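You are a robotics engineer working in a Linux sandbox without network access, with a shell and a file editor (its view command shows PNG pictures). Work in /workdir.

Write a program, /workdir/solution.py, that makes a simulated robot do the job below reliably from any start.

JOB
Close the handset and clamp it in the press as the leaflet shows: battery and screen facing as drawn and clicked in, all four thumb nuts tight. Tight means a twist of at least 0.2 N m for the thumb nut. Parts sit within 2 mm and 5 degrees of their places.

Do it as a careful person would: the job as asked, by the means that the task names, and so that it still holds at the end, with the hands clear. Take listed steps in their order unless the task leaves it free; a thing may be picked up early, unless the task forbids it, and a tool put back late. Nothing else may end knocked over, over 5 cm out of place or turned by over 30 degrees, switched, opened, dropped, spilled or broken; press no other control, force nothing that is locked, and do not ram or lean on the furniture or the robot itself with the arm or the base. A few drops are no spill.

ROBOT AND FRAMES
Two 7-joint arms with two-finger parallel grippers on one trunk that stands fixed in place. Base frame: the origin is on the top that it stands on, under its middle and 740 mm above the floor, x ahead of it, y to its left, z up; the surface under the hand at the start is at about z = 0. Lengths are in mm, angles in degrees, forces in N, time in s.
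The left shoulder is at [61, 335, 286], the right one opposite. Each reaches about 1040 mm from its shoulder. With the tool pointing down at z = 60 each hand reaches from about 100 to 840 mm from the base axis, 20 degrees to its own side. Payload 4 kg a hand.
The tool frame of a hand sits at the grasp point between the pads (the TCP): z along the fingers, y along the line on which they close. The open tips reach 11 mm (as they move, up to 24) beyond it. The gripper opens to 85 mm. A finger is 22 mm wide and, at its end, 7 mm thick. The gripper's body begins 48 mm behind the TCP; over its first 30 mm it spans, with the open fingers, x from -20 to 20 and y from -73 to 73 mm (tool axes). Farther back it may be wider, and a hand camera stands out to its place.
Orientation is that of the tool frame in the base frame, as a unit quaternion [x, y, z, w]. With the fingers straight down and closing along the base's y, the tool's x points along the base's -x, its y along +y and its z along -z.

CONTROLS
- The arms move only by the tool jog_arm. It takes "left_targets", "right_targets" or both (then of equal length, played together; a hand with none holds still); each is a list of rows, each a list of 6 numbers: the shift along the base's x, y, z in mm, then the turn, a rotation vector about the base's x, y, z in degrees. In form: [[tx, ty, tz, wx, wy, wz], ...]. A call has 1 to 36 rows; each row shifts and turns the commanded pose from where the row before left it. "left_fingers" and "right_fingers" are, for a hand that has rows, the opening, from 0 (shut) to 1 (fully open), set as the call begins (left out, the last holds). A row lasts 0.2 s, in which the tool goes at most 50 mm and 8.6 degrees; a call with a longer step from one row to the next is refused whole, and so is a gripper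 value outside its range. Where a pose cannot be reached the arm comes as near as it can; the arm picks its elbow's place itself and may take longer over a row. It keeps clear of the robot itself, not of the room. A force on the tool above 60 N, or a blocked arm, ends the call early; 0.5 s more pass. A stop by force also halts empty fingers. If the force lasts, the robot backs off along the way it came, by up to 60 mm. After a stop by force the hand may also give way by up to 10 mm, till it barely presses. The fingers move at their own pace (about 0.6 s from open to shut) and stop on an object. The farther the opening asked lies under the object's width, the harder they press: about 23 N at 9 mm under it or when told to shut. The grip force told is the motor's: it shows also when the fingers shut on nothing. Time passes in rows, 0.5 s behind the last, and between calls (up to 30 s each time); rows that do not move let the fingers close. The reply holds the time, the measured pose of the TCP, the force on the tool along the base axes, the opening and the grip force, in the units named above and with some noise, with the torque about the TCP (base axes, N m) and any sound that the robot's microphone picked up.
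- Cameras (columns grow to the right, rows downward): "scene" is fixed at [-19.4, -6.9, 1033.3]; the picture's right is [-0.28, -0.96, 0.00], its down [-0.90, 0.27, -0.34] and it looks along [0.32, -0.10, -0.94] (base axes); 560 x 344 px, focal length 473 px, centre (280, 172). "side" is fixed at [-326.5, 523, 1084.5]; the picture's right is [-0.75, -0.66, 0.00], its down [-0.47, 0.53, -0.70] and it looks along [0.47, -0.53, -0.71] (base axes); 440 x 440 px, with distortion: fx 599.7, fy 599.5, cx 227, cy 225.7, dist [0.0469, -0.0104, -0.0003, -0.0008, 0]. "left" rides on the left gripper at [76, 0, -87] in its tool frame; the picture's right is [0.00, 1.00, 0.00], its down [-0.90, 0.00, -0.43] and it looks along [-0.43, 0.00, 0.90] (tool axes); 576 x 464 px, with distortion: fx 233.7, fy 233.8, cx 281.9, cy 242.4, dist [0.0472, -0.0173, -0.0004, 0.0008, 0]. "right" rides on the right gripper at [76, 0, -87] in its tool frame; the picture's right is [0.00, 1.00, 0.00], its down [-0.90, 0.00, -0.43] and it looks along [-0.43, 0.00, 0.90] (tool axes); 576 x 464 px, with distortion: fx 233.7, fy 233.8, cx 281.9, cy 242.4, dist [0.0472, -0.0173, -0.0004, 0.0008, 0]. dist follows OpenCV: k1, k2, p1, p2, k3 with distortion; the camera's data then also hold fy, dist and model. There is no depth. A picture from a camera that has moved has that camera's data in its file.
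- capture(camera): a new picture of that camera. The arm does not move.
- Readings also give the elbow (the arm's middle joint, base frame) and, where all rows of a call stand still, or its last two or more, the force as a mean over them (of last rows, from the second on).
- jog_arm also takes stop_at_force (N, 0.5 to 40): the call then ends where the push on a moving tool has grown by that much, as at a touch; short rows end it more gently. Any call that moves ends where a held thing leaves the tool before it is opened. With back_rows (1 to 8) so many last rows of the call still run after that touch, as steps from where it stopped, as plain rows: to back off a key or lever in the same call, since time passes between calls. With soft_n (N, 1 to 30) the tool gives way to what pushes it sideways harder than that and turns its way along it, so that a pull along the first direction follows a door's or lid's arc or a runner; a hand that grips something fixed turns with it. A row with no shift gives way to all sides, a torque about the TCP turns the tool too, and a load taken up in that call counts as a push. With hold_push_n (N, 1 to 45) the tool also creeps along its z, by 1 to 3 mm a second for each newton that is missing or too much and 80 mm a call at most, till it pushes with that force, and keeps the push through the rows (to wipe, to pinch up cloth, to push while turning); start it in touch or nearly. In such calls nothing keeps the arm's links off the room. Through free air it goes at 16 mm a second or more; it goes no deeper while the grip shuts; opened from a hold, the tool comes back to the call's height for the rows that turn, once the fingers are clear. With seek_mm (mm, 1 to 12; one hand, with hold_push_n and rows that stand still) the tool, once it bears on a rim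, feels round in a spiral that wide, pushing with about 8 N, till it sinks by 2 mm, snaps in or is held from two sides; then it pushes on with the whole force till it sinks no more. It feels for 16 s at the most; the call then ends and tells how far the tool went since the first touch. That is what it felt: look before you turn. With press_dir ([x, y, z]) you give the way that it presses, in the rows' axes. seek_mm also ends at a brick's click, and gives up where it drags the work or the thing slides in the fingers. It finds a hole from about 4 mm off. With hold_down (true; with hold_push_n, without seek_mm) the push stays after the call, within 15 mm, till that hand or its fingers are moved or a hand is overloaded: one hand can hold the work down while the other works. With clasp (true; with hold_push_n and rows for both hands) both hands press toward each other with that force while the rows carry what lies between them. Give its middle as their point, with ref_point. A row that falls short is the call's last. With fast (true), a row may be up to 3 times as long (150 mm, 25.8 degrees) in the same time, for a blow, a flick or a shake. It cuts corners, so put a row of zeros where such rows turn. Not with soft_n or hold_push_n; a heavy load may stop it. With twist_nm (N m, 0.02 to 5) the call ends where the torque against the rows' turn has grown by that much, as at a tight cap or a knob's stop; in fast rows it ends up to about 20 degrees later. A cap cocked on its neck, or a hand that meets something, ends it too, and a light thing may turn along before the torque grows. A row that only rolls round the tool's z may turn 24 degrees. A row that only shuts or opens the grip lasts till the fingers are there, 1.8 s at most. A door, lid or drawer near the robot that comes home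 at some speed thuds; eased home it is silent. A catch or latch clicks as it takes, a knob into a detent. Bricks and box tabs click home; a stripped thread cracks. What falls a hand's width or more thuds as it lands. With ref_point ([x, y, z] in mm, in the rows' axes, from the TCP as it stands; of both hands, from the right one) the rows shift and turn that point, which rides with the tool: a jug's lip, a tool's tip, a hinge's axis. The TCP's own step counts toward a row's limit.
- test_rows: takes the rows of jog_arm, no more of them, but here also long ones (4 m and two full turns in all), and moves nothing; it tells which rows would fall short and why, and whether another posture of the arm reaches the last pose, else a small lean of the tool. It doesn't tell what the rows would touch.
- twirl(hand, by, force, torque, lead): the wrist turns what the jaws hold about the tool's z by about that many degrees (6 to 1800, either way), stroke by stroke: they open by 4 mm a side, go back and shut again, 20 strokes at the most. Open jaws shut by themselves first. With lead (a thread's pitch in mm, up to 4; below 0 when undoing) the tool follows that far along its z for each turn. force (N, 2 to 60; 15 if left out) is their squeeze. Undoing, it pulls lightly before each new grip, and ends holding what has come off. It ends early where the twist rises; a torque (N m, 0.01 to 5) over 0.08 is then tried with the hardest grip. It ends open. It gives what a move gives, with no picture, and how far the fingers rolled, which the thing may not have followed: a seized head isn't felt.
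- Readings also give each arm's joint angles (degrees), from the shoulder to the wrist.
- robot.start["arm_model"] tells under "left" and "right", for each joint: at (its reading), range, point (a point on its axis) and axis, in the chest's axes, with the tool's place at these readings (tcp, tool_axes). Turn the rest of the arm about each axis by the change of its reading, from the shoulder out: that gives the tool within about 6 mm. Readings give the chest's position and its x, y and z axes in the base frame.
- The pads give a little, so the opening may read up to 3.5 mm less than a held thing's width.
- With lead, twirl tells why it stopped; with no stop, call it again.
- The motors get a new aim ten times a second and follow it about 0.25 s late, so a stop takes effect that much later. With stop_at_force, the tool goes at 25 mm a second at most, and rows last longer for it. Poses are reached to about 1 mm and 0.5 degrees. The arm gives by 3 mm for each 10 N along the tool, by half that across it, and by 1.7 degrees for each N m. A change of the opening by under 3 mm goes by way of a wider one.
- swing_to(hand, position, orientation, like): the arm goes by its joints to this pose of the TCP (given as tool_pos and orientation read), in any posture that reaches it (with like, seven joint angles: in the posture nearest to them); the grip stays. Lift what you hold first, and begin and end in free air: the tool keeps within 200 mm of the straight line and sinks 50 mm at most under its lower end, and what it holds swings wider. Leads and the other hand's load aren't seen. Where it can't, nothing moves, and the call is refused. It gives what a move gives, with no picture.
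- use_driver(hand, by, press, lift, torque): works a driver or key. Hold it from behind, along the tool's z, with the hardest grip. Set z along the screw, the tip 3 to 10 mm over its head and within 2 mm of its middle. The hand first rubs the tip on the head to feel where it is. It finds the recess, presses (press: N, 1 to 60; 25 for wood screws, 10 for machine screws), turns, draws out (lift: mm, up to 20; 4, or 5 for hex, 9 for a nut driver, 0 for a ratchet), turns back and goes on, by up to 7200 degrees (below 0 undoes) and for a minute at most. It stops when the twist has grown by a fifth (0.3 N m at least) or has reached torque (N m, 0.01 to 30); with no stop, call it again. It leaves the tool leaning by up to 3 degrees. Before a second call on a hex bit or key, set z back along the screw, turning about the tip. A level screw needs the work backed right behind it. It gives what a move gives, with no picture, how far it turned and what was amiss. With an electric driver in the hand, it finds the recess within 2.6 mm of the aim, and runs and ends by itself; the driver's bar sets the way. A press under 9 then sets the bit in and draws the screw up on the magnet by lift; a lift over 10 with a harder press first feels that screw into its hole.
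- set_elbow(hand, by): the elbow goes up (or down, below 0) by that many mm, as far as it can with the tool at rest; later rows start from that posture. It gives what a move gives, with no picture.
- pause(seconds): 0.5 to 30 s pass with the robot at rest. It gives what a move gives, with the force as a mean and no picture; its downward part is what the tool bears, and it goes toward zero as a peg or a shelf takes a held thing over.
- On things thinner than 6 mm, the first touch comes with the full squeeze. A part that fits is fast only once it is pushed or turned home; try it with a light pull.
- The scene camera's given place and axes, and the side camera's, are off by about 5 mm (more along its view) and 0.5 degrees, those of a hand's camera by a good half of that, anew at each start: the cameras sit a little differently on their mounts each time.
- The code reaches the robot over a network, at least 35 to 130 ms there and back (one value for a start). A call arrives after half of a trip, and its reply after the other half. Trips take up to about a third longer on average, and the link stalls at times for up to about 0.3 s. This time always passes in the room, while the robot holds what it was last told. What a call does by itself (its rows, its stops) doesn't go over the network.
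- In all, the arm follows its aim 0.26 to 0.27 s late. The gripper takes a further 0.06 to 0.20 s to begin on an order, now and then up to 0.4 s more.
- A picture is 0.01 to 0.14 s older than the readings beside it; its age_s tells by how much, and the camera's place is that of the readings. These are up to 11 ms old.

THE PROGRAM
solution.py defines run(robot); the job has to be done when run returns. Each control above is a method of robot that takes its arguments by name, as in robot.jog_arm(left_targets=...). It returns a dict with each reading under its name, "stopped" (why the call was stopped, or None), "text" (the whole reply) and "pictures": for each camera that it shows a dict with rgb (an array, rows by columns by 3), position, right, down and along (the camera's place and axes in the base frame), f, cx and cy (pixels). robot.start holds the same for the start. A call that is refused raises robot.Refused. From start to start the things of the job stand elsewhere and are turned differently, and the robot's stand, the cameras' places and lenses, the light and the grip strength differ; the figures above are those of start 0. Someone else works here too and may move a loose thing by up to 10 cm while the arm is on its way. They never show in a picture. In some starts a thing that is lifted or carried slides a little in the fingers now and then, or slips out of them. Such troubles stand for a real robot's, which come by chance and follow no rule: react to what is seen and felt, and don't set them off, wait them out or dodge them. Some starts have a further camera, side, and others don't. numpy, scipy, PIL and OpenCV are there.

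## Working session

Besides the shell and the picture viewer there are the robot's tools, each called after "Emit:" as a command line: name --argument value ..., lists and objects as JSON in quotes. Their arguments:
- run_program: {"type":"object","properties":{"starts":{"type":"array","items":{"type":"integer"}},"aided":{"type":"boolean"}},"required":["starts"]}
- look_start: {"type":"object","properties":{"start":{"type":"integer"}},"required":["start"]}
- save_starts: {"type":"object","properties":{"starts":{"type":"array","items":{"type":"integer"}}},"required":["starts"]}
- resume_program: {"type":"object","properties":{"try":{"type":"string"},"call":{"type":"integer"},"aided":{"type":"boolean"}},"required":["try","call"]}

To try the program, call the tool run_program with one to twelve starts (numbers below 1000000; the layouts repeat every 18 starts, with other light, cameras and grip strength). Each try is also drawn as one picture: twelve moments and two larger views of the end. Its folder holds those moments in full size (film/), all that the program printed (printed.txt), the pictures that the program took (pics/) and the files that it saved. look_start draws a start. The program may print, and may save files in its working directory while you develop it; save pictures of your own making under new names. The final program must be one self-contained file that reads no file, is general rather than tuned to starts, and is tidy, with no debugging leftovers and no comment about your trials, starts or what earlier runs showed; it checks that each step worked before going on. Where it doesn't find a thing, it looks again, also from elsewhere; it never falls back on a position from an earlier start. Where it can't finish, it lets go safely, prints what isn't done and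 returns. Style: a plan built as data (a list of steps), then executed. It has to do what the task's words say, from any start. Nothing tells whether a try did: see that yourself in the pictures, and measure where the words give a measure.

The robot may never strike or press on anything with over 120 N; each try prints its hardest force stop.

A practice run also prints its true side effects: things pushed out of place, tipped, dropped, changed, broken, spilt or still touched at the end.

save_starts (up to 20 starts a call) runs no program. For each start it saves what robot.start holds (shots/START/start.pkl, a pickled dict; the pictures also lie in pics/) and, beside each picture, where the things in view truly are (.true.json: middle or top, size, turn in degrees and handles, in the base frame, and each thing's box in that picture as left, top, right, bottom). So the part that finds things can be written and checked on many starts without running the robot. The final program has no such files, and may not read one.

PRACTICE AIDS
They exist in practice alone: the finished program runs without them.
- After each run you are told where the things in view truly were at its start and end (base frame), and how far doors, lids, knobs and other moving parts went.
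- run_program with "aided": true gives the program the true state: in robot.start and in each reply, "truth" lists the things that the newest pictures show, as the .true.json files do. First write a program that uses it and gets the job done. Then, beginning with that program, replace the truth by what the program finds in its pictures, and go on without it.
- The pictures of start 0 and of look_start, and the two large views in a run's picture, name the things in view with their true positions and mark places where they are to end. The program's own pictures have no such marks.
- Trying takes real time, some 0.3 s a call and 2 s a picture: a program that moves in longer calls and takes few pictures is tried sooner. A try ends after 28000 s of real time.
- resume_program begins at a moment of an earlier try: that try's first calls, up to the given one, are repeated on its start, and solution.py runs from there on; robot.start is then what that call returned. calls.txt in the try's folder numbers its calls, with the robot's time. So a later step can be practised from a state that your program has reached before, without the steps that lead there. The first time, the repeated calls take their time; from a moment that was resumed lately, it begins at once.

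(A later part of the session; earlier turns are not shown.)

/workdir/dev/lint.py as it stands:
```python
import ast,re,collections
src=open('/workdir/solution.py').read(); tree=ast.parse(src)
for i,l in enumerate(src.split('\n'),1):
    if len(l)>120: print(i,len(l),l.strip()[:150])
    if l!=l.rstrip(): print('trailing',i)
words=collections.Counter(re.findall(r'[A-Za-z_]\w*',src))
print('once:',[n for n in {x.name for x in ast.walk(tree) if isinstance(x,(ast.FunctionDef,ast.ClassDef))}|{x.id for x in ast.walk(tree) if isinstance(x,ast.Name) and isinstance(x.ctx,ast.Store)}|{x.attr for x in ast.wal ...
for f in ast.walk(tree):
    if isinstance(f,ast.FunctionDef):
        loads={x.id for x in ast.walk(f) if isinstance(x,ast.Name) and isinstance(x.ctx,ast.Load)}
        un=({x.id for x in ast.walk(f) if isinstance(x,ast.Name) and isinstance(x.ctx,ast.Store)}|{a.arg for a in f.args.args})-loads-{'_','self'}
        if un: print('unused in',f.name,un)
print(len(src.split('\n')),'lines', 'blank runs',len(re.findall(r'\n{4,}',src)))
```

```bash
cd /workdir/dev; cat d_job.py
```

```text
# ---------------------------------------------------------------- finding and handling

LOOSE = (BLUE_PAD, HANDSET, BATTERY, SCREEN, RED_PAD, PLATE, NUT, SLEEVE)
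TOUR = [(-170, -300), (-170, -150), (-170, 0), (-120, 150), (-20, 290), (40, 150), (40, -150), (40, -300)]
ROUNDS = [  # where to look from, about the base: x, y, the hand's height and its twist
    [(*offset, 230, 0) for offset in TOUR],
    [(*offset, 170, 55) for offset in TOUR],
    [(*offset, 170, -55) for offset in TOUR] + [(0, 0, 170, twist) for twist in (-80, 0, 80)]]
MOUNT_PLAY = (4, 4, 6, 0.5, 0.5, 0.5)
GRIP_FORCE = 18         # N


class Worker:
    """The right arm, its camera, and what it knows of the bench."""

    def __init__(self, robot):
        self.robot, self.arm, self.idle, self.mount = robot, Arm(robot, "right"), Arm(robot, "left"), Mount()
        self.fixtures = TRUNK + [column(arm.chain.shoulder, 94, 340) for arm in (self.arm, self.idle)]
        self.base = None
        self.seated = {}        # the parts on the press, by their places in the plan
        self.loose = []         # the parts that lie about
        self.doubts = []        # where a close look did not bear out what was seen from afar
        self.stands = {}        # for each flat shape, its pose on the stand where it was found
        self.spots = []         # the other parts at the poses where they stood before they were taken
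        self.fallen = set()     # the shapes of which one has fallen or been pushed about
        self.held = None        # the part in the fingers, at the pose where it was taken
        self.grip = None        # the tool's pose in that part's frame
        self.squeeze = 6        # how far under a part's width the fingers are told to close
        self.begin_step()

    def begin_step(self):
        self.setbacks, self.arm.snapped = 0, False
        self.tried = []         # the tool's poses in the grips that may have been to blame
        self.fell_at = None     # where a part slipped out of the fingers

    @property
    def things(self):
        parts = [self.base, *self.seated.values(), *self.loose] if self.base else []
        return self.fixtures + [solid for part in parts for solid in part.solids()]

    @property
    def solids(self):
        stands = [Solid(raised(pose, -pose[2, 3]), (0.84 * shape.size[0], 0.77 * shape.width, 2 * STAND_TOP))
                  for shape, pose in self.stands.items()]
        return self.things + stands

    @property
    def deck(self):
        """The height of the base's top face."""
        return self.base.position[2] + BASE.size[2] / 2

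    @property
    def stack(self):
        """The height of the top of what lies between the guides."""
        return max([part.top for part in self.seated.values() if not part.shape.bore], default=self.deck)

    @property
    def in_hand(self):
        """The held part at its present pose."""
        return Part(self.held.shape, self.arm.pose @ inverse(self.grip))

    @property
    def in_doubt(self):
        """Whether a setback may have left the step's part in its place all the same."""
        return self.setbacks > 0 and not self.held

    @property
    def load(self):
        return apply(inverse(self.grip), hull_points(self.held.shape)) if self.held else ()

    @property
    def span(self):
        return self.held.shape.span(self.grip)

    def ranked(self, options, retreat=raised):
        return ranked(options, self.arm.chain, self.solids, retreat)

    def go(self, pose, gap=None):
        self.arm.travel(pose, self.solids, gap, self.load)

    def look(self, at_load=False):
        self.arm.call("pause", seconds=0.5)
        picture = self.arm.listen(self.robot.capture(camera="right"))["pictures"]["right"]
        return View(picture, self.arm.pose, self.arm.gap, self.mount, () if at_load else self.load)

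    def look_at(self, point, height, twist=0, beyond=0, unlike=()):
        """A list with a picture from above the point, unlike the given ones; it is empty if the hand gets none."""
        options = []
        for heading, offset in itertools.product(range(0, 360, 15), (-45, 0, 50, 100, 150)):
            tool = pointing((*point[:2], height), heading) @ frame((offset, 0, 0))
            cost = abs(offset - beyond) / 10 + abs(self.arm.chain.twist(tool) - twist) / 8
            if all(norm(step_to(tool, view.tool)) > 40 for view in unlike):
                options.append(Option(cost, tool))
        option = next(self.ranked(options), None)
        with contextlib.suppress(Setback):
            if option:
                self.go(option.tool, None if self.held else 85)
                return [self.look()]
        return []

    def look_round(self, point, height, twists=(65, 0, -65), aslant=False):
        """Pictures of a point from several sides. Which way up a nut is shows only from aslant."""
        views = []
        for twist in twists:
            views += self.look_at(point, height, twist, 50 if aslant else -45, views)
        return views

    def make_room(self):
        """Take the left hand out of the way, and the right one into its working posture."""
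        aside = self.idle.chain.shoulder + (240, 225, 45)
        heading = azimuth(self.idle.chain.wrist(pointing(aside, 0))) + self.idle.chain.twist(self.idle.pose)
        self.idle.move(pointing(aside, heading))
        self.arm.swing(pointing(self.arm.chain.shoulder + (260, -120, -35), -25))

    def find_press(self):
        """Find the base, and correct the camera's mount by looking at it from all round."""
        least = LOOKS[BASE].least * (0.55 if self.seated else 1)    # what sits on the base hides its colours
        for twist, y in itertools.product((0, 50, -50), (-450, -150, 130)):
            views = self.look_at((300, y), 250, twist)
            if views and (pose := base_in(views[0], least)) is not None:
                break
        else:
            raise Setback("the press is not to be seen")
        centre, error = pose[:3, 3], self.mount.error
        views = self.look_at(centre, 190, 0, -45) or views
        self.note_press(fit(BASE, pose, views, (10, 10, 0, 0, 0, 5), (8, 5, 3)))
        views += self.look_round(centre, 105, (100, 0, -100))
        pose = fit(BASE, self.base.pose, views, (5, 5, 0, 0, 0, 2), (12, 8, 5, 3), MOUNT_PLAY)
        views += self.look_at(centre + (-60, 190, 0), 230) + self.look_at(centre + (0, -190, 0), 230)
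        self.note_press(fit(BASE, pose, views, (5, 5, 0, 0, 0, 2), (5, 3, 2, 1.5, 1.5), MOUNT_PLAY), views)
        if sum(support(BASE, self.base.pose, view) > 0.4 for view in views) < 3:
            self.mount.error = error
            raise Setback("the pictures of the press do not agree")

    def note_press(self, pose, views=()):
        """Take this as the base's pose; what sits on it goes along."""
        for part in self.seated.values():
            part.pose = pose @ inverse(self.base.pose) @ part.pose
        self.base = Part(BASE, pose, views=list(views))

    def check_press(self):
        """Make sure that the base still stands where it was found; else measure or find it anew."""
        known, view = self.base.pose, self.look()
        pose = fit(BASE, known, [view], (3, 3, 0, 0, 0, 2), (3, 2, 1.5))
        if support(BASE, pose, view, 0.4) < 0.45 or norm(apply(pose - known, hull_points(BASE))).max() > 1.8:
            views = self.look_round(known[:3, 3], 150) or [view]
            poses = [fit(BASE, known, views, (6, 6, 0, 0, 0, 3), (reach, 5, 3, 2, 1.5)) for reach in (3, 8, 14)]
            pose = max(poses, key=lambda pose: agreement(BASE, pose, views))
            if agreement(BASE, pose, views) > 0.55:
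                self.note_press(pose)
            else:
                self.find_press()

    def chance(self, shape, point, anywhere=False):
        """How likely it is that a loose part of this shape lies at this point, from 0 to 1."""
        ahead, aside = point[:2] - self.base.position[:2]
        taken = [solid for solid in (self.fixtures if anywhere else self.things) if slope(solid.pose) < 20]
        twins = [part.position for part in self.seated.values() if part.shape is shape and shape.bore]
        right, left = (-400, 390) if anywhere else (-330, 200 if shape.bore else 400)
        if (point[0] < -60 or ahead > 175 or not right < aside < left
                or any(solid.distance(np.r_[point[:2], solid.pose[2, 3]]) < 3 for solid in taken)
                or any(norm(point[:2] - other[:2]) < 14 for other in twins)):
            return 0
        return 0.7 ** sum(norm(point[:2] - other[:2]) < 14 for other in self.doubts)

    def survey(self, views=(), needed=None):
        """Find the loose parts. While one is unsure, look again, lower and from other sides.

        The needed shape is looked for on top of other things as well, in the end or after a fall.
        """
        views, have = list(views), [part.shape for part in [*self.seated.values(), self.held] if part]
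        if self.fell_at is not None:
            views += self.look_round(self.fell_at, 130)
        self.loose, unsure = [], [shape for shape in LOOSE if have.count(shape) < shape.count]
        any_level = (0, 5, STAND_TOP, self.deck, self.deck + GUIDE_TOP, self.stack)
        for stations in ROUNDS:
            for x, y, height, twist in stations + [(0, 0, 230, 0)] * (not views) if unsure else []:
                views += self.look_at(self.base.position[:2] + (x, y), height, twist)
            for shape in list(unsure):
                fallen = shape is needed and (stations is ROUNDS[-1] or shape in self.fallen)
                levels = any_level if fallen else LOOKS[shape].levels
                wanted, chance = shape.count - have.count(shape), functools.partial(self.chance, shape, anywhere=fallen)
                self.loose = [part for part in self.loose if part.shape is not shape]
                found = find(shape, views, wanted, chance, levels, fallen)
                self.loose += found
                if sum(part.sure for part in found) == wanted:
                    unsure.remove(shape)
        for part in self.loose:
            if part.shape.flat and part.shape not in self.fallen and abs(part.bottom - STAND_TOP) < 1:
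                self.stands.setdefault(part.shape, levelled(part.pose))

    def search_near(self, shape, seat, views):
        """A list with the part that these pictures show about this seat, in any attitude, if there is one."""
        def chance(point):
            return norm(point[:2] - seat[:2, 3]) < 30 and self.chance(shape, point, anywhere=True) > 0

        return find(shape, views, 1, chance, [Part(shape, seat).bottom], fallen=True)

    def confirm(self, part):
        """Measure a loose part from close by."""
        shape, view = part.shape, self.look()
        levels = [level for level in LOOKS[shape].levels if abs(level - part.bottom) > 1] + [part.bottom]
        pose = measure(shape, part.pose, part.views + [view], levels).pose
        sight = view.camera[:3, 3] - pose[:3, 3]
        edge_on = shape.flat and abs(pose[:3, 2] @ view.tool[:3, 2]) < 0.5
        if not edge_on:     # a picture from low down does not tell the range
            play = (3 * (sight[2] > 0.55 * norm(sight)), 3, 0, 0, 0, 0 if shape.bore and not part.lying else 3)
            pose = fit(shape, pose, [view], play, (3, 2, 1.5), axes=frame(pose[:3, 3]) @ spin(azimuth(sight)))
        seen = edge_on or score(shape, pose, view) > min(0.25, 0.7 * LOOKS[shape].least)
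        if not seen or pose[:3, 2] @ part.pose[:3, 2] < 0.9:
            self.doubts.append(part.position)
            raise Setback(f"the {shape.name} is not where it was seen")
        part.pose = pose

    def reach(self, tool, bite):
        """Bring the open fingers down round a part, as far as what it lies on lets them go."""
        self.arm.move(eased(tool, 25))
        short = self.arm.touch(tool, 6)
        if self.arm.reply["stopped"] or self.arm.bears:
            tool = eased(tool, max(short, 0))
            if short > bite - 0.8:
                raise Setback("the fingers met something on their way down")
        self.arm.settle(tool)

    def grasp(self, part, grip, bite):
        tool, span = part.pose @ grip, part.shape.span(grip)
        self.reach(tool, bite)
        miss = apply(inverse(tool), self.arm.pose[:3, 3]) * [1, 0, 1]       # the fingers centre it along y
        self.arm.fingers(span - self.squeeze)
        if abs(self.arm.gap - span) > 3:
            self.fallen.add(part.shape)
            raise Setback(f"the fingers did not get hold of the {part.shape.name}")
        self.held, self.grip = part, grip @ frame(miss)
        if part.shape.askew(grip) < 90:
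            self.squeeze = np.clip(self.squeeze * GRIP_FORCE / max(self.arm.read("grasp_force"), 1), 5.5, 9)

    def repeats(self, tool):
        """How often a grip much like this one has been tried."""
        return sum(norm(tool[:3, 3] - old[:3, 3]) < 10 and abs(tool[:3, 1] @ old[:3, 1]) > 0.93 for old in self.tried)

    def pick(self, shape, suits):
        """Take up a loose part, if possible by a grip that suits what comes next."""
        if not any(part.shape is shape for part in self.loose):
            self.survey(needed=shape)
        parts = [part for part in self.loose if part.shape is shape]
        options = [option._replace(cost=option.cost + 60 * self.repeats(option.tool))
                   for part in parts for option in grips(part)]
        suited = self.ranked([each for each in options if self.repeats(each.tool) < 2 and shape.askew(each.grip) <= 55],
                             coming)
        suited = (option for option in suited if suits(option.grip))
        for option in itertools.chain(itertools.islice(suited, 8), itertools.islice(self.ranked(options, coming), 8)):
            if self.arm.way(backed(option.tool, HOVER), self.solids, option.gap):
                break
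        else:
            self.doubts += [part.position for part in parts]
            raise Setback(f"no {shape.name} is to be seen within reach")
        self.tried.append(option.tool)
        part, grip = option.part, option.grip
        if len(part.views) < 2 or slope(part.pose) > 1:
            part.views += self.look_round(apply(part.pose, 50 * shape.flat * UP), 110, (60, -60), shape is NUT)
        self.go(backed(option.tool, HOVER), option.gap)
        self.confirm(part)
        self.grasp(part, grip, option.bite)
        self.loose.remove(part)
        if slope(part.pose) < 1:
            self.tried.pop()
        if not shape.flat and slope(part.pose) < 1 and part.bottom < 7:
            self.spots.append(part)
        self.arm.move(raised(self.arm.pose, HOVER))

    def check_grip(self):
        if self.arm.gap < self.span - 3:
            raise Setback(f"the fingers do not hold the {self.held.shape.name}")

    def gauge(self):
        """Measure how the part lies in the fingers; it may have slid."""
        self.check_grip()
        shape, view = self.held.shape, self.look(at_load=True)
< truncated lines 279-314 >
...                  return tool
            self.set_aside(suits)
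        raise Setback(f"no grip brings the {shape.name} to its place")

    def lower(self, height, force=7, stride=3):
        """Go straight down until something bears. Returns how far above this height the tool is then."""
        self.arm.touch(raised(self.arm.pose, height - 4 - self.arm.pose[2, 3]), force, stride)
        return self.arm.pose[2, 3] - height

    def seek(self):
        """Press lightly and feel round for the way in."""
        self.arm.jog(np.zeros((3, 6)), hold_push_n=5, seek_mm=4, press_dir=[0, 0, -1])

    def let_go(self):
        """Open the fingers and lift the hand."""
        self.check_grip()
        self.arm.fingers(self.span + 8)
        self.held = None
        self.arm.move(eased(self.arm.pose, HOVER))

    def vacant(self, point):
        """Whether a nut has room at this point, beside the press and the loose parts."""
        return all(solid.distance(point) > NUT.width / 2 for solid in self.things)

    def free_seats(self, shape):
        """Poses in which to put a part down, best first.

        A flat one may be set on an edge, to tip onto its stand. A round one may also lie, or stand on its head;
        the empty stands are far enough from the shoulder for the hand to lean either way.
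        """
        if shape.flat:
            places = [(pose, STAND_TOP) for owner, pose in self.stands.items() if owner is shape or owner is BLUE_PAD]
            rests = [spin(yaw) @ frame((0, 7 * np.sign(tilt), 0), (tilt, 0, 0))
                     for tilt in (0, 35, -35, 45, -45, 55, -55) for yaw in (0, 180)]
        elif shape is PLATE:
            places, rests = [(spot.pose, spot.bottom) for spot in self.spots if spot.shape is PLATE], [np.eye(4)]
        else:
            places = [(spot.pose, spot.bottom) for spot in self.spots]
            places += [(pose, STAND_TOP) for owner, pose in self.stands.items() if owner is not BATTERY]
            places = [(frame(pose[:3, 3]), level) for pose, level in places if self.vacant(pose[:3, 3])]
            rests = [np.eye(4), *[spin(yaw) @ frame(turn=(0, 90, 0)) for yaw in range(0, 360, 30)], FLIP]
        seats = [(Part(shape, pose @ rest), level) for rest in rests for pose, level in places]
        return [raised(part.pose, level - part.bottom) for part, level in seats]

    def set_aside(self, suits=lambda grip: True):
        """Put the held part down, if possible so that the next grip suits, or comes nearer to that than this one."""
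        def work_left(grip):
            return 0 if suits(grip) else 1 + regrips(shape.askew(grip))

        def advances(option):
            choices = itertools.islice(self.ranked(grips(option.part), coming), 3)
            return any(work_left(choice.grip) < max(work_left(self.grip), 1) for choice in choices)

        shape = self.held.shape
        drop = 7 if shape.bore else 0       # the fingertips may touch down so much before a round part does
        options = [option._replace(part=Part(shape, raised(option.part.pose, -drop)))
                   for seat in self.free_seats(shape) + [self.held.pose]
                   for option in itertools.islice(self.placements(shape, self.grip, [(0, raised(seat, drop))]), 1)
                   if not drop or tips_level(option.tool, self.span) > option.part.bottom - drop]
        option = next(itertools.chain(filter(advances, options if drop else ()), options), None)
        if option is None:
            raise Setback(f"there is no free spot for the {shape.name}")
        tool, seat = raised(option.tool, -drop), option.part.pose
        self.go(raised(option.tool, HOVER))
        self.arm.move(raised(tool, 14 if shape.bore else 22))
        if self.lower(tool[2, 3] - 8, 4) > (16 if shape.bore else 24):
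            raise Setback(f"the {shape.name} did not come to rest where it should")
        self.let_go()
        self.fallen.add(shape)
        self.loose += self.search_near(shape, seat, self.look_round(seat[:3, 3], 110, aslant=shape is NUT))

    def inspect(self, shape, seat, slack=2):
        """The part on this seat, as pictures place it, or None if it isn't seen there, give or take the slack.

        After a setback it may lie there in any way, which only pictures from several sides can tell.
        """
        views, level = [], Part(shape, seat).bottom
        least = LOOKS[shape].least * (0.9 if self.setbacks and shape is PLATE else 0.7)
        for twists in ((), (60,), (-60,)) if not self.setbacks else [(60, -60, 0)]:
            views += self.look_round(seat[:3, 3], level + 75, twists) or [self.look()]
            parts = self.search_near(shape, seat, views) if self.setbacks else []
            parts = parts or [measure(shape, seat, views, [level])] * (not self.setbacks or not shape.bore)
            if slack > 5 and not self.setbacks:
                parts += find(shape, views, 1, lambda point: norm(point[:2] - seat[:2, 3]) < 30, [level + 3])
            for part in sorted(parts, key=lambda part: part.score)[-1:]:
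                errors = [step_to(seat @ spin(angle), part.pose) for angle in range(0, 360, shape.period)]
                error = min(errors, key=lambda error: abs(error[5]) + norm(error[3:5]))
                error[5] *= not shape.bore
                if (part.score > least and norm(error[:2]) < slack + (len(views) > 1)
                        and abs(error[2]) < 1 + slack / 2 + (not self.setbacks) and norm(error[3:]) < 2 + slack):
                    return Part(shape, moved(seat, error * [1, 1, 0, 0, 0, 1]))
        return None

    def lost(self, shape):
        """Note that a part has fallen somewhere under the hand."""
        self.fallen.add(shape)
        self.held, self.fell_at = None, self.arm.pose[:3, 3]

    def recover(self):
        """Get the hand clear and forget where the loose parts were. At every other setback, start afresh."""
        self.setbacks += 1
        self.arm.call("pause", seconds=1)
        if self.held and self.arm.gap < self.span - 3:
            self.lost(self.held.shape)
        if not self.held:
            self.arm.fingers(self.arm.gap + 10)
        if self.arm.pose[2, 3] < 130 and self.arm.touch(eased(self.arm.pose, HOVER), 10) > 20 and self.held:
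            self.let_go()
        if self.held and self.setbacks % 2 == 0:
            self.set_aside()
        if not self.held:
            self.loose = []

    def withdraw(self):
        """Put down what is held, and take the hand away from the work."""
        with contextlib.suppress(Setback):
            if self.held:
                self.set_aside()
        with contextlib.suppress(Setback):
            if self.held:       # there was no free spot: rest it on what lies below
                self.lower(0, force=4, stride=5)
                self.let_go()
        with contextlib.suppress(Setback):
            self.go(pointing(self.arm.chain.shoulder + (240, -220, -20), -40))


# ---------------------------------------------------------------- the steps

def prepare(worker, step):
    worker.make_room()
    worker.find_press()
    worker.survey(worker.base.views)


def seat_of(worker, step):
    parts = [worker.base, *worker.seated.values()]
    return next(part.pose for part in parts if part.shape is step.on) @ frame(step.place)


def lay(worker, step, slack=2):
    """Lower a flat part between the guides, or the plate over the studs, till it or the fingertips bear."""
    shape, seat = step.shape, seat_of(worker, step)
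    part = worker.in_doubt and worker.inspect(shape, seat, slack if worker.setbacks < 3 else 2)
    if not part:
        entry = worker.deck + 3 + (STUD_TOP if shape is PLATE else GUIDE_TOP)
        tool = raised(worker.bring(shape, [(0, raised(seat, 12))], entry), -12)
        proud = 4 if shape is PLATE else max(0, worker.stack - tips_level(tool, shape.width))   # the knob may slide
        short = worker.lower(tool[2, 3])
        for _ in range(2):
            if short > proud + 1.5:
                worker.seek()
                short = worker.lower(tool[2, 3])
        if not -2.5 < short < proud + 2.5:
            raise Setback(f"the {shape.name} did not go down into its place")
        worker.let_go()
        part = worker.inspect(shape, seat, slack)
    if not part:
        raise Setback(f"the {shape.name} is not seen in its place")
    worker.seated[step.place] = part


def click_in(worker, step):
    """Lay a part on the handset, slide and rub it till it clicks, and press on both its ends."""
    arm, seat, (length, _, thickness) = worker.arm, seat_of(worker, step), step.shape.size
    worker.seated.pop(step.place, None)
    lay(worker, step, slack=14)
    part, heading = worker.seated[step.place], azimuth(arm.pose[:3, 0])
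    for along in (0, 0.3 * length, -0.3 * length):
        tool = pointing(apply(part.pose, (along, 0, thickness / 2 + tip_depth(0))), heading)
        arm.move(raised(tool, 12), gap=0)
        worker.lower(tool[2, 3] - 3, force=10, stride=1.5)
        for radius in (1.5, 2.5, 3.5):
            if not arm.snapped and arm.pose[2, 3] > tool[2, 3] + 0.4:
                circle = np.diff(np.r_[[(0, 0, 0)], ring(radius, 0), [(radius, 0, 0), (0, 0, 0)]], axis=0)
                arm.jog(np.r_[[step_to(part.pose, seat) / 4] * 4, np.c_[circle, 0 * circle]], hold_push_n=6)
                part.pose = seat
        proud = arm.pose[2, 3] - tool[2, 3]
        arm.move(raised(arm.pose, 12))
    arm.move(raised(tool, HOVER))
    if proud > (1.2 if arm.snapped else 0.4) or not arm.snapped and worker.setbacks < 3:
        raise Setback(f"the {step.shape.name} did not click in")


def over_stud(worker, part):
    """Take the open fingers to above a part on its stud, in line with it. Returns the grip to take it by."""
    gap = part.shape.width + 10
    options = [option._replace(gap=gap) for option in grips(part, 5)
               if option.gap > gap and norm(inverse(option.grip)[:2, 3]) < 2]
    option = next(worker.ranked(options, coming), None)
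    if option is None:
        raise Setback(f"the {part.shape.name} is out of reach")
    worker.go(backed(option.tool, HOVER), gap)
    return option


def feels_sleeve(worker, seat):
    """Whether the fingers, closing round a stud, find a sleeve on it."""
    option = over_stud(worker, Part(SLEEVE, raised(seat, 8)))
    worker.reach(option.tool, option.bite)
    worker.arm.fingers(SLEEVE.width - 5)
    found = worker.arm.gap > SLEEVE.width - 2.5
    worker.arm.fingers(SLEEVE.width + 8)
    worker.arm.move(backed(option.tool, HOVER))
    return found


def slip_on(worker, step):
    """Slide a sleeve down a stud. Where the fingers have no room, it slides the last bit by itself."""
    seat, tip = seat_of(worker, step), worker.deck + STUD_TOP
    if not (worker.in_doubt and feels_sleeve(worker, seat)):
        height = worker.bring(SLEEVE, [(0, seat), (20, raised(seat, 16))], tip + 3)[2, 3]
        if worker.lower(height, force=4) > 3:
            worker.seek()
        if worker.in_hand.bottom > tip - 9:
            raise Setback("the sleeve did not go onto its stud")
        worker.let_go()
    worker.seated[step.place] = Part(SLEEVE, seat)


def start_nut(worker, step):
    """Set a nut on a stud's tip and turn it until it withstands a light pull."""
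    arm, seat, tip = worker.arm, seat_of(worker, step), worker.deck + STUD_TOP
    seat[2, 3] = tip - 1 + NUT.size[2] / 2
    if nut := worker.in_doubt and worker.inspect(NUT, seat, 3):
        option = over_stud(worker, nut)
        worker.grasp(nut, option.grip, option.bite)
    else:
        worker.lower(worker.bring(NUT, [(0, seat)], tip + 3, most=6)[2, 3] - 2, force=4)
    worker.seek()
    nut = worker.in_hand.position
    if norm(nut[:2] - seat[:2, 3]) > 5 or nut[2] < seat[2, 3] - 4.5:
        raise Setback("the nut did not find its stud")
    arm.jog(np.tile([0, 0, 0, 0, 0, -7.5], (12, 1)), hold_push_n=3, ref_point=(nut - arm.pose[:3, 3]).tolist())
    if arm.touch(raised(arm.pose, 5), 4, stride=0.7) < 2.5:
        raise Setback("the nut did not take the thread")
    worker.let_go()
    worker.seated[step.place] = Part(NUT, seat)


def screw_down(worker, step):
    """Turn a nut until it bears on the plate with the step's torque."""
    if step.place not in worker.seated:
        start_nut(worker, step)
    arm, nut, seat = worker.arm, worker.seated[step.place], seat_of(worker, step)
    option = over_stud(worker, nut)
    worker.reach(option.tool, option.bite)
    for _ in range(5):
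        arm.call("twirl", hand="right", by=1080, lead=PITCH, torque=step.torque)
        nut.pose[2, 3] = max(seat[2, 3], nut.pose[2, 3] - PITCH * abs(arm.reply["fingers rolled"]) / 360)
        if why := arm.reply["text"].partition("stopped:")[2]:
            break
    if arm.gap < NUT.width / 2:
        del worker.seated[step.place]
        worker.lost(NUT)
        raise Setback("the nut is not on its stud")
    arm.fingers(option.gap)
    arm.move(backed(arm.pose, HOVER))
    if "rose to the torque" not in why or nut.position[2] - seat[2, 3] > 1.5:
        raise Setback("the nut did not come tight on the plate")


# ---------------------------------------------------------------- the plan

@dataclass(frozen=True)
class Step:
    title: str
    action: Callable
    shape: Shape = BASE
    on: Shape = BASE
    place: tuple = ()       # the part's middle in the frame of what it goes on
    torque: float = 0       # N m


PLAN = [
    Step("find the press and the parts", prepare),
    Step("lay the blue pad on the base", lay, BLUE_PAD, BASE, (0, 0, 10)),
    Step("lay the open handset on the pad", lay, HANDSET, BASE, (0, 0, 15.5)),
    Step("click the battery in", click_in, BATTERY, HANDSET, (-3.8, -7.8, -0.1)),
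    Step("click the screen in", click_in, SCREEN, HANDSET, (0, 0, 4.1)),
    Step("lay the red pad on the screen", lay, RED_PAD, BASE, (0, 0, 24)),
    *[Step(f"put sleeve {number} on its stud", slip_on, SLEEVE, BASE, (*stud, 17.5))
      for number, stud in enumerate(STUDS, 1)],
    Step("lay the clear plate on", lay, PLATE, BASE, (0, 0, 31)),
    *[Step(f"{verb} nut {number}", screw_down, NUT, BASE, (*stud, 42.5), torque)
      for verb, torque in (("screw on", 0.08), ("tighten", 0.3)) for number, stud in enumerate(STUDS, 1)],
]
ATTEMPTS = 8


def carry_out(worker, step):
    worker.begin_step()
    while worker.setbacks < ATTEMPTS:
        try:
            if worker.base and (not worker.held or worker.held.shape.bore):
                worker.check_press()
            step.action(worker, step)
            return True
        except Setback as setback:
            print(f"{step.title}: {setback}")
            with contextlib.suppress(Setback):
                worker.recover()
    return False


def run(robot):
    worker = Worker(robot)
    to_do = list(PLAN)
    while to_do and carry_out(worker, to_do[0]):
        to_do.pop(0)
    worker.withdraw()
    print("Not done: " + "; ".join(step.title for step in to_do) if to_do else "The handset is closed and clamped.")
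```

```bash
cd /workdir/dev; ./mk.sh a_core b_parts c_see d_job; python lint.py; diff sol044.py ../solution.py; nproc; cat spy.py dbg.py truth.py; cat drop1.py | head -5; cat drop2.py | head -5; cat mkres.py lg.sh
```

```text
once: ['run']
unused in prepare {'step'}
1652 lines blank runs 0
550c550
<     return int(askew > 55) + int(askew > 140)
---
>     return int(askew > 50) + int(askew > 140)
1228a1229
>         sight = view.camera[:3, 3] - pose[:3, 3]
1230,1233c1231,1235
<         if not edge_on:
<             play = (3, 3, 0, 0, 0, 0 if shape.bore and not part.lying else 3)
<             pose = fit(shape, pose, [view], play, (3, 2, 1.5), axes=frame(pose[:3, 3]))
<         if not edge_on and score(shape, pose, view) < 0.25 or pose[:3, 2] @ part.pose[:3, 2] < 0.9:
---
>         if not edge_on:     # a picture from low down does not tell the range
>             play = (3 * (sight[2] > 0.55 * norm(sight)), 3, 0, 0, 0, 0 if shape.bore and not part.lying else 3)
>             pose = fit(shape, pose, [view], play, (3, 2, 1.5), axes=frame(pose[:3, 3]) @ spin(azimuth(sight)))
>         seen = edge_on or score(shape, pose, view) > min(0.25, 0.7 * LOOKS[shape].least)
>         if not seen or pose[:3, 2] @ part.pose[:3, 2] < 0.9:
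1356a1359,1362
>     def vacant(self, point):
>         """Whether a nut has room at this point, beside the press and the loose parts."""
>         return all(solid.distance(point) > NUT.width / 2 for solid in self.things)
> 
1360c1366,1367
<         A round one may also lie, or stand on its head. A flat one may be set on an edge, to tip onto its stand.
---
>         A flat one may be set on an edge, to tip onto its stand. A round one may also lie, or stand on its head;
>         the empty stands are far enough from the shoulder for the hand to lean either way.
1369c1376,1378
<             places = [(frame(spot.position), spot.bottom) for spot in self.spots if self.chance(shape, spot.position)]
---
>             places = [(spot.pose, spot.bottom) for spot in self.spots]
>             places += [(pose, STAND_TOP) for owner, pose in self.stands.items() if owner is not BATTERY]
>             places = [(frame(pose[:3, 3]), level) for pose, level in places if self.vacant(pose[:3, 3])]
1375,1378c1384,1390
<         """Put the held part down where a grip that suits can take it, or else as nearly so as can be."""
<         def work_left(option):
<             choices = [each.grip for each in itertools.islice(self.ranked(grips(option.part), coming), 3)]
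<             return min((0 if suits(grip) else 1 + regrips(shape.askew(grip) + 5) for grip in choices), default=4)
---
>         """Put the held part down, if possible so that the next grip suits, or comes nearer to that than this one."""
>         def work_left(grip):
>             return 0 if suits(grip) else 1 + regrips(shape.askew(grip))
> 
>         def advances(option):
>             choices = itertools.islice(self.ranked(grips(option.part), coming), 3)
>             return any(work_left(choice.grip) < max(work_left(self.grip), 1) for choice in choices)
1381,1384c1393,1398
<         options = [option for seat in self.free_seats(shape) + [self.held.pose]
<                    for option in itertools.islice(self.placements(shape, self.grip, [(0, seat)]), 1)
<                    if not shape.bore or tips_level(option.tool, self.span) > option.part.bottom - 4.5]
<         option = min(options, key=lambda option: shape.bore and work_left(option), default=None)
---
>         drop = 7 if shape.bore else 0       # the fingertips may touch down so much before a round part does
>         options = [option._replace(part=Part(shape, raised(option.part.pose, -drop)))
>                    for seat in self.free_seats(shape) + [self.held.pose]
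>                    for option in itertools.islice(self.placements(shape, self.grip, [(0, raised(seat, drop))]), 1)
>                    if not drop or tips_level(option.tool, self.span) > option.part.bottom - drop]
>         option = next(itertools.chain(filter(advances, options if drop else ()), options), None)
1386a1401
>         tool, seat = raised(option.tool, -drop), option.part.pose
1388,1389c1403,1404
<         self.arm.move(raised(option.tool, 14 if shape.bore else 22))
<         if self.lower(option.tool[2, 3] - 8, 4) > (16 if shape.bore else 24):
---
>         self.arm.move(raised(tool, 14 if shape.bore else 22))
>         if self.lower(tool[2, 3] - 8, 4) > (16 if shape.bore else 24):
1393,1394c1408
<         views = self.look_round(option.part.position, 110, aslant=shape is NUT)
<         self.loose += self.search_near(shape, option.part.pose, views)
---
>         self.loose += self.search_near(shape, seat, self.look_round(seat[:3, 3], 110, aslant=shape is NUT))
2


# ---- development wrappers: log every step and compare with the truth
_run = run
def _truth(shape, point):
    T = [p for p in true_parts(SPY.truth or []) if p.shape is shape]
    return min(T, key=lambda p: norm(p.position - point)) if T else None
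def _cmp(shape, pose):
    t = _truth(shape, pose[:3, 3])
    if t is None: return 'at %s slope %.1f' % (pose[:3, 3], slope(pose))
    if shape is PLATE: t.pose[2, 3] += 0
    return 'at %s slope %.1f err %s yaw %.1f ttilt %d' % (pose[:3, 3], slope(pose), pose[:3, 3] - t.position, 0 if shape.bore else (azimuth(pose[:3, 0]) - azimuth(t.pose[:3, 0]) + shape.period / 2) % shape.period - shape.period / 2, t.tilt)
def _wrap(name, after=None):
    f = getattr(Worker, name)
    def g(w, *a, **k):
        old = SPY.tag; SPY.tag = name + ' ' + ' '.join(getattr(x, 'shape', x).name for x in a + (w.held,) if isinstance(x, (Shape, Part))); SPY.worker = w
        before = None if w.grip is None else w.grip.copy(); t = time.process_time()
        try: r = f(w, *a, **k)
        except Setback as e: log('SETBACK in', name, e); raise
        finally: SPY.tag = old
        if after: log('@', name, after(w, a, r, before), 'cpu %.1f' % (time.process_time() - t))
        return r
    setattr(Worker, name, g)
_wrap('find_press', lambda w, a, r, b: _cmp(BASE, w.base.pose) + ' mount %s sup %s' % (step_to(np.eye(4), w.mount.error), [round(float(support(BASE, w.base.pose, v)), 2) for v in w.base.views]))
_wrap('survey', lambda w, a, r, b: '\n' + '\n'.join('@    %s %s slope %.0f score %.2f n%d' % (p.shape.name, p.position, slope(p.pose), p.score, len(p.views)) for p in w.loose))
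_wrap('confirm', lambda w, a, r, b: a[0].shape.name + ' ' + _cmp(a[0].shape, a[0].pose))
_wrap('gauge', lambda w, a, r, b: w.held.shape.name + ' change %s ' % step_to(inverse(b), inverse(w.grip)) + _cmp(w.held.shape, w.arm.pose @ inverse(w.grip)))
_wrap('inspect', lambda w, a, r, b: a[0].name + (' off %s ' % step_to(a[1], r.pose) + _cmp(a[0], r.pose) if r else ' NOT SEEN'))
_wrap('lower', lambda w, a, r, b: 'short %.1f' % r)
_wrap('check_press', lambda w, a, r, b: _cmp(BASE, w.base.pose))
ATTEMPTS = 6
for _n in ('pick', 'bring', 'set_aside', 'recover'): _wrap(_n, lambda w, a, r, b: '')
_measure = measure
def measure(shape, pose, views, levels):
    p = _measure(shape, pose, views, levels)
    if SPY.tag.startswith('inspect'): log('@   measure score %.2f err %s' % (p.score, step_to(pose, p.pose)))
    return p
_carry = carry_out
def carry_out(worker, step):
    log('=== %s  (call %d, t %.0f)' % (step.title, SPY.n, SPY.last['clock'])); SPY.worker = worker
    pickle.dump(dump_state(worker, step), open('state%03d.pkl' % SPY.n, 'wb'))
    return _carry(worker, step)
def dump_state(w, step=None):
    P = lambda p: p and (p.shape.name, p.pose.copy())
    return dict(step=step and PLAN.index(step), base=P(w.base), seated={k: P(p) for k, p in w.seated.items()}, loose=[P(p) for p in w.loose], spots=[P(p) for p in w.spots], stands={k.name: p for k, p in w.stands.items()}, fallen=[s.name for s in w.fallen], fell_at=w.fell_at, setbacks=w.setbacks, held=P(w.held), grip=w.grip, mount=w.mount.error)
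_print = print
def print(*a): log('PRINT', *a); _print('[%d]' % SPY.n, *a)
def run(robot):
    global SPY
    SPY = Spy(robot); SPY.dump = dump_state
    try: _run(SPY)
    except Exception: log(traceback.format_exc()); raise


# ---- debugging hooks (development only)
import pickle, time, traceback
np.set_printoptions(precision=1, suppress=True, linewidth=220)
_log = None
def log(*a):
    global _log
    _log = _log or open('log.txt', 'w', buffering=1); _log.write(' '.join(map(str, a)) + '\n')
class Spy:
    def __init__(s, robot, quiet=False):
        s.r = robot; s.start = robot.start; s.Refused = robot.Refused; s.last = robot.start; s.n = 0; s.k = 0; s.quiet = quiet; s.t0 = time.time(); s.tag = ''; s.truth = None; s.worker = None
        pickle.dump({k: v for k, v in robot.start.items()}, open('start.pkl', 'wb'))
    def __getattr__(s, name):
        def f(**kw):
            r = getattr(s.r, name)(**kw); s.n += 1
            if name == 'capture':
                p = dict(r['pictures'][kw['camera']]); p['jpg'] = cv2.imencode('.png', np.array(p.pop('rgb'))[:, :, ::-1])[1]
                p['read'] = {k: v for k, v in s.last.items() if k.startswith(('right', 'clock'))}; p['truth'] = r.get('truth'); p['tag'] = s.tag; s.truth = r.get('truth'); p['state'] = s.worker and s.dump(s.worker)
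                pickle.dump(p, open('v%03d.pkl' % s.k, 'wb')); log('  #%d capture v%03d %s' % (s.n, s.k, s.tag)); s.k += 1
            elif 'clock' in r:
                if name == 'twirl' and not hasattr(Spy, 'told'): Spy.told = 1; log('KEYS', [k for k in r if not k.startswith(('left', 'right'))])
                s.last = r; h = 'left' if 'left_targets' in kw or kw.get('hand') == 'left' else 'right'
                P = np.eye(4); P[:3, :3] = Rotation.from_quat(r[h + '_orientation']).as_matrix(); t = tipping(-P[:3, 2])
                extra = [x[:110] for x in r['text'].split('\n') if not x.startswith(('left', 'right', 'clock', 'chest'))]
                opts = {k: (len(v) if k.endswith('targets') else round(v * 85) if k.endswith('fingers') else v) for k, v in kw.items() if k not in ('hand', 'position', 'orientation', 'like')}
                if not s.quiet: log('  #%d %s %s t%.0f/%.0f %s h%.1f tilt%.1f gap%.1f F%s Tz%.2f J%s %s' % (s.n, name[:5], ' '.join('%s=%s' % (k.replace('right_', '')[:4], v) for k, v in opts.items()), r['clock'], time.time() - s.t0, r[h + '_tool_pos'], azimuth((frame(turn=-t) @ P)[:3, 0]), norm(t), r[h + '_finger_gap'], np.round(r[h + '_contact_force']).astype(int), r[h + '_ft_torque'][2], str(np.round(r[h + '_joint angles']).astype(int)) + ' E' + str(np.round(r[h + '_elbow']).astype(int)), ' | '.join(extra)))
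            else: log('  #%d %s %s' % (s.n, name, r['text'][:200]))
            return r
        return f
NAMES = {'press base': BASE, 'blue silicone pad': BLUE_PAD, 'open handset': HANDSET, 'long battery': BATTERY, 'new screen': SCREEN, 'red silicone pad': RED_PAD, 'stop sleeve': SLEEVE, 'press plate': PLATE, 'thumb nut': NUT}
def true_parts(things):
    out = []
    for t in things:
        sh = NAMES.get(t['name'])
        if sh is None: continue
        x, y, z = t['centre']; b = t['foot_top_z'][0]; tilt = t.get('tilt', 0)
        if sh.bore and tilt > 60: pose = frame((x, y, z)) @ spin(t['yaw'] + 90) @ frame(turn=(0, 90, 0))
        elif sh.bore: pose = frame((x, y, b + sh.size[2] / 2 if tilt < 3 else z))
        else: pose = frame((x, y, b + sh.size[2] / 2)) @ spin(t['yaw'] + 90)
        p = Part(sh, pose); p.tilt = tilt; out.append(p)
    return out
# ---- development: let go of each part once, somewhere on its way to the press
DROP = ()
LAST = 15
ATTEMPTS = 4
del PLAN[LAST:]
# no twirling in drop tests; either sleeves, or plate and nuts
_run2 = _run
def _run(robot):
    global DROP
    mode = int(abs(np.array(robot.start['right_tool_pos'])).sum() * 10 + abs(np.array(robot.start['right_contact_force'])).sum() * 10) % 2
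"""mkres.py RUN STATEFILE [experiment.py]: solution.py that goes on from a saved state"""
import sys,pickle,base64,subprocess
sys.path.insert(0,'/workdir/dev')
run,sf=sys.argv[1:3]
st=pickle.load(open(f'/workdir/runs/{run}/start.pkl','rb')); state=pickle.load(open(f'/workdir/runs/{run}/{sf}.pkl','rb')); state=state.get('state',state)
subprocess.run('./mk.sh a_core b_parts c_see d_job dbg truth spy',shell=True,cwd='/workdir/dev')
blob=base64.b64encode(pickle.dumps((st['arm_model'],state))).decode()
open('/workdir/solution.py','a').write(f'''
import base64
MODEL, STATE = pickle.loads(base64.b64decode("{blob}"))
SH = {{s.name: s for s in (BASE,) + LOOSE}}
def experiment(w):
    for step in PLAN[STATE['step']:{sys.argv[4] if len(sys.argv)>4 else ''}]:
        if not carry_out(w, step): break
    w.withdraw()
def _run(robot):
    robot.start['arm_model'] = MODEL
    w = Worker(robot); robot.worker = w; P = lambda p: p and Part(SH[p[0]], p[1])
    w.base, w.seated, w.loose = P(STATE['base']), {{k: P(p) for k, p in STATE['seated'].items()}}, [P(p) for p in STATE['loose']]
    w.spots, w.held, w.grip, w.mount.error = [P(p) if isinstance(p, tuple) else Part(SLEEVE, frame(p + [0, 0, 9.5])) for p in STATE['spots']], P(STATE['held']), STATE['grip'], STATE['mount']
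    w.stands = {{SH[k]: p for k, p in STATE.get('stands', {{}}).items()}}; w.fallen = {{SH[k] for k in STATE.get('fallen', ())}}
    experiment(w)
'''+(open(sys.argv[3]).read() if len(sys.argv)>3 and sys.argv[3]!='-' else ''))
#!/bin/bash
# lg.sh run from to : compact log
awk -v a="#$2 " -v b="#$3 " 'index($0,a){f=1} index($0,b){exit} f' /workdir/runs/$1/log.txt | sed -E 's/ J\[[^]]*\] E\[[^]]*\]//; s/stopped in row ([0-9]+) \(right hand\): the force on the tool changed.*/STOP\1/; s/the right tool went since the first touch/went/; s/ cpu [0-9.]+$//; s/jog_a targ=/j/; s/ Tz-?[0-9.]+//' | grep -v "pause\|^@ pick\|^@ bring" | cut -c1-${4:-170}
```

```bash
cd /workdir/dev; sed -n 272,320p d_job.py; cat b_parts.py
```

```text
        if self.arm.gap < self.span - 3:
            raise Setback(f"the fingers do not hold the {self.held.shape.name}")

    def gauge(self):
        """Measure how the part lies in the fingers; it may have slid."""
        self.check_grip()
        shape, view = self.held.shape, self.look(at_load=True)
        pinch = backed(view.tool, 5 - tip_depth(shape.width))
        play = (2, 0.2, 0.5, 0.2, 1, 0.2) if shape.bore else (3, 0.3, 1.5, 0.5, 3, 0.5)
        pose = fit(shape, view.tool @ inverse(self.grip), [view], play, axes=pinch)
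        if support(shape, pose, view, 0.3) > 0.3:
            self.grip = inverse(pose) @ view.tool

    def placements(self, shape, grip, seats):
        """Yield the ways to put a part held by this grip on the seats, best first."""
        options, gap = [], min(85, shape.span(grip) + 8)
        for (cost, seat), end, angle in itertools.product(seats, shape.ends, range(0, 360, shape.period)):
            pose = seat @ spin(angle) @ end
            tool = pose @ grip
            if tool[2, 2] < -0.5:
                options.append(Option(cost + 150 * abs(tool[2, 1]), tool, gap, Part(shape, pose)))
        return self.ranked(options)

    def bring(self, shape, seats, entry, most=55):
        """Fetch a part and hold it over one of the seats, each (cost, pose), its underside at the entry's height.

        The tool may lean at most so far. Returns the tool's pose for the part on that seat.
        """
        def suits(grip):
            return shape.askew(grip) <= most and next(self.placements(shape, grip, seats), None)

        for _ in range(5):
            if not self.held:
                self.pick(shape, suits)
            if option := suits(self.grip):
                self.go(raised(option.tool, HOVER - 5))
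                self.gauge()
                if shape.askew(self.grip) <= most:
                    tool = option.part.pose @ self.grip
                    over = raised(tool, max(entry - option.part.bottom, self.stack + 3 - tips_level(tool, shape.width)))
                    self.arm.move(over)
                    self.arm.settle(over)
                    return tool
            self.set_aside(suits)
        raise Setback(f"no grip brings the {shape.name} to its place")

    def lower(self, height, force=7, stride=3):
        """Go straight down until something bears. Returns how far above this height the tool is then."""
        self.arm.touch(raised(self.arm.pose, height - 4 - self.arm.pose[2, 3]), force, stride)
# ---------------------------------------------------------------- the parts

@dataclass(frozen=True)
class Shape:
    name: str
    size: tuple             # length, width, height
    corner: float           # radius of the outline's corners
    bite: float = 6         # how far the fingertips should reach past its waist
    waist: float = 0        # where it is gripped, above its middle
    bore: float = 0         # diameter of the hole, for the round parts
    hub: float = 0          # height of the narrow foot that it stands on
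    period: int = 360       # turned by this angle it fits its place just as well
    count: int = 1

    @property
    def handle(self):
        """The size of what the fingers hold it by."""
        return KNOB.size if self is PLATE else self.size

    @property
    def width(self):
        return self.handle[1]

    @property
    def round(self):
        return self.corner == self.size[0] / 2

    @property
    def flat(self):
        """Whether it is gripped by its long edges, rather than by something round."""
        return not self.round and self is not PLATE

    @property
    def ends(self):
        """The ways up in which it fits its place."""
        return [np.eye(4), FLIP] if self is SLEEVE else [np.eye(4)]

    def span(self, grip):
        """Its width between the fingers with this grip."""
        across = abs(grip[:3, 1])
        return across @ self.size if self.flat else (norm(across[:2]), across[2]) @ np.array(self.handle[1:])

    def askew(self, grip):
        """The angle by which the tool must lean, with this grip, to hold the part upright by its width."""
        lean = min(np.degrees(np.arccos(np.clip(-(end @ grip)[2, 2], -1, 1))) for end in self.ends)
        return max(lean, 90) if abs(grip[2, 1]) > 0.06 or self.span(grip) > self.width + 5 else lean


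BASE = Shape("press base", (160, 128, 16), 9)
BLUE_PAD = Shape("blue pad", (124, 59, 4), 8, period=180)
HANDSET = Shape("open handset", (124, 59, 7), 8)
BATTERY = Shape("battery", (80, 33, 4), 1)
SCREEN = Shape("screen", (124, 59, 4), 8)
RED_PAD = Shape("red pad", (124, 59, 5), 8, bite=5, period=180)
SLEEVE = Shape("sleeve", (14, 14, 19), 7, bite=3.5, bore=6.5, period=15, count=4)
PLATE = Shape("clear plate", (144, 118, 8), 8, bite=5, waist=22, period=180)
KNOB = Shape("knob", (28, 28, 16), 14)
NUT = Shape("thumb nut", (25.5, 25.5, 15), 12.75, waist=2.5, bore=6, hub=5, period=15, count=4)

LEANS = np.array([0, 2.5, -2.5, 5, -5, 9, -9, 14, -14, 20, -20, 27, -27, 35, -35, 45, -45])
HUB_RADIUS = 7.2
KNOB_ON_PLATE = frame((0, 0, 22))
STUDS = [(52, 48), (-52, -48), (-52, 48), (52, -48)]    # on the base, in crosswise order
STUD_TOP, GUIDE_TOP = 34, 16.5                          # above the base's top face
STAND_TOP = 14                                          # each flat part waits on a stand that is a little smaller
PITCH = 1.0                                             # of the studs' thread
NEIGHBOURS = [                                          # the leaflet, the tray and the cloth, in the base's frame
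    (frame((168, 0, -8), (0, 30, 0)) @ frame((50, 0, 150)), (100, 1200, 310)),
    (frame((5, -535, 7)), (180, 350, 30)),
    (frame((-180, -540, 14)), (150, 280, 44))]


@dataclass(eq=False)
class Part:
    shape: Shape
    pose: np.ndarray
    score: float = 0
    views: list = field(default_factory=list)   # the pictures that show it at this pose

    @property
    def position(self):
        return self.pose[:3, 3]

    @property
    def bottom(self):
        return apply(self.pose, hull_points(self.shape))[:, 2].min()

    @property
    def top(self):
        return apply(self.pose, hull_points(self.shape))[:, 2].max()

    @property
    def lying(self):
        return slope(self.pose) > 60

    @property
    def sure(self):
        """Whether it was seen so well that further pictures are not worth taking."""
        return self.score > 0.4 and len(self.views) > 5 if self.lying else self.score > 0.25

    def solids(self):
        solids = [Solid(self.pose, self.shape.size, self.shape.corner)]
        if self.shape is PLATE:
            solids.append(Solid(self.pose @ frame((0, 0, 15)), (28, 28, 30), 14))
        if self.shape is BASE:
            solids += [Solid(self.pose @ pose, size) for pose, size in NEIGHBOURS]
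            for x, y in np.sign(STUDS):
                solids.append(Solid(self.pose @ frame((52 * x, 48 * y, 8)), (6, 6, 2 * STUD_TOP), 3))
                solids.append(Solid(self.pose @ frame((60 * x, 27.5 * y, 8)), (15, 15, 2 * GUIDE_TOP)))
        return solids


@functools.cache
def hull_points(shape):
    """Points round a part's rims."""
    half = np.array(shape.size) / 2
    if not shape.bore:
        return lattice(np.linspace(-1, 1, 9), np.linspace(-1, 1, 5), (-1, 1)) * half
    rims = [(half[0], half[2]), (half[0], shape.hub - half[2]), (HUB_RADIUS, -half[2])]
    return np.concatenate([ring(*rim, 30) for rim in rims])


def tips_level(tool, gap):
    """The height of the fingertips' lowest corner."""
    return apply(tool, lattice((-11, 11), (-gap / 2 - 7, gap / 2 + 7), [tip_depth(gap)]))[:, 2].min()


class Option(NamedTuple):
    """A pose that the tool might take, to look, to grip a part or to let go of it."""
    cost: float
    tool: np.ndarray
    gap: float = 85
    part: Part = None
    bite: float = 0         # how far the fingertips reach past the least that holds the part

    @property
    def grip(self):
        return inverse(self.part.pose) @ self.tool


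def regrips(askew):
    """How often a round part held so far askew must be put down and turned before it can be held upright."""
    return int(askew > 50) + int(askew > 140)


def squares(part):
    """Yield the tool's poses in the part's waist that close across it from above, in line with its axes."""
    shape, pose = part.shape, part.pose @ frame(part.shape.waist * UP)
    if not shape.flat and slope(pose) > 1:
        pose = pose @ spin(azimuth(pose[2, :2]))
    closings = [spin(heading) for heading in range(0, 360, 90 if shape.flat else 15)]
    closings += [frame(turn=(roll, 0, 0)) for roll in (90, -90) if shape is not PLATE]
    for closing, quarter in itertools.product(closings, range(0, 360, 90)):
        square = pose @ closing @ pointing((0, 0, 0), 0, quarter)
        if (shape.span(closing) < 82 and square[2, 2] < -0.3
                and abs(square[2, 1]) < (0.8 if shape.flat else 0.3 if part.lying else 0.6)):
            yield square


def grips(part, most=45):
    """Yield ways to take hold of a part, leaning at most so far from square.

    A flat part is best gripped in its middle, with the fingertips well past its underside.
    One that leans may be gripped a little askew, by its ends, or by the faces at its upper edge.
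    """
    shape, inner = part.shape, inverse(part.pose)
    for square in squares(part):
        length, _, depth = abs(inner[:3, :3] @ square[:3, :3]).T @ shape.size / 2
        roll = np.degrees(np.arcsin(square[2, 1]))
        offsets, floors, skews, lip = (0, 5.5, -5.5, 8.5, -8.5), [part.bottom], [0], 0
        if shape.flat:
            square, lip = backed(square, max(0, depth - 5)), min(depth, 5) - 0.5
            offsets, floors = np.linspace(-0.72, 0.72, 7) * length, {0, part.bottom}
            skews = np.arange(0, min(abs(roll), 20) + 1, 5)
        for skew, lean, offset in itertools.product(skews, LEANS[abs(LEANS) <= most], offsets):
            middle = square @ frame((offset * shape.flat, 0, 0))
            level = square @ frame((offset, 0, 0), (skew * np.sign(roll), 0, 0))
            span, slant = shape.span(inner @ level), shape.width / 2 * abs(level[:3, 2] @ square[:3, 1])
            slant *= span / shape.width
            deepest = backed(level @ frame((0, 0, shape.bite + slant), (0, lean, 0)), tip_depth(span))
            for floor in floors if deepest[2, 2] < -0.64 else ():
                lift = max(0, floor + 0.3 - tips_level(deepest, span))
                tool = eased(deepest, lift / np.sqrt(1 - deepest[2, 1] ** 2))
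                bite = tip_depth(span) - slant - apply(inverse(tool), middle[:3, 3])[2]
                askew = shape.askew(inner @ tool)
                cost = 2 * askew + slope(tool) + 150 * abs(tool[2, 1])
                cost += abs(offset) if shape.flat else 10 * abs(offset) + 300 * regrips(askew)
                cost += 8 * max(0, shape.bite - bite) + 40 * max(0, 3 - bite - lip) * shape.flat
                for play in (18 if shape.bore else 12, 7) if bite + lip > 1.2 else ():
                    yield Option(cost + 10 * (play == 7), tool, min(85, span + play), part, bite + lip)


def ranked(options, chain, solids, retreat):
    """Yield the options that the arm can reach and leave untouched, cheapest first.

    retreat(pose, mm) is the way out. The fingers must also have room to close on a part that they grip.
    """
    numbers, balls = itertools.count(), functools.cache(hand_balls)
    queue = [(option.cost + chain.strain(option.tool), next(numbers), False, option) for option in options]
    heapq.heapify(queue)
    while queue:
        cost, number, checked, option = heapq.heappop(queue)
        if checked:
            yield option
            continue
        poses = [retreat(option.tool, distance) for distance in (1.5, 10, 25, HOVER)]
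        closed = option.part.shape.span(option.grip) + 3 if option.bite else option.gap
        if clearance(poses[:1], balls(round(closed, 1)), solids) > 1:
            room = clearance(poses, balls(round(option.gap, 1)), solids)
            if room > 1 and chain.solve(poses[0]) is not None and chain.solve(poses[-1]) is not None:
                heapq.heappush(queue, (cost + 2 * max(0, 9 - room) ** 1.5, number, True, option))
```

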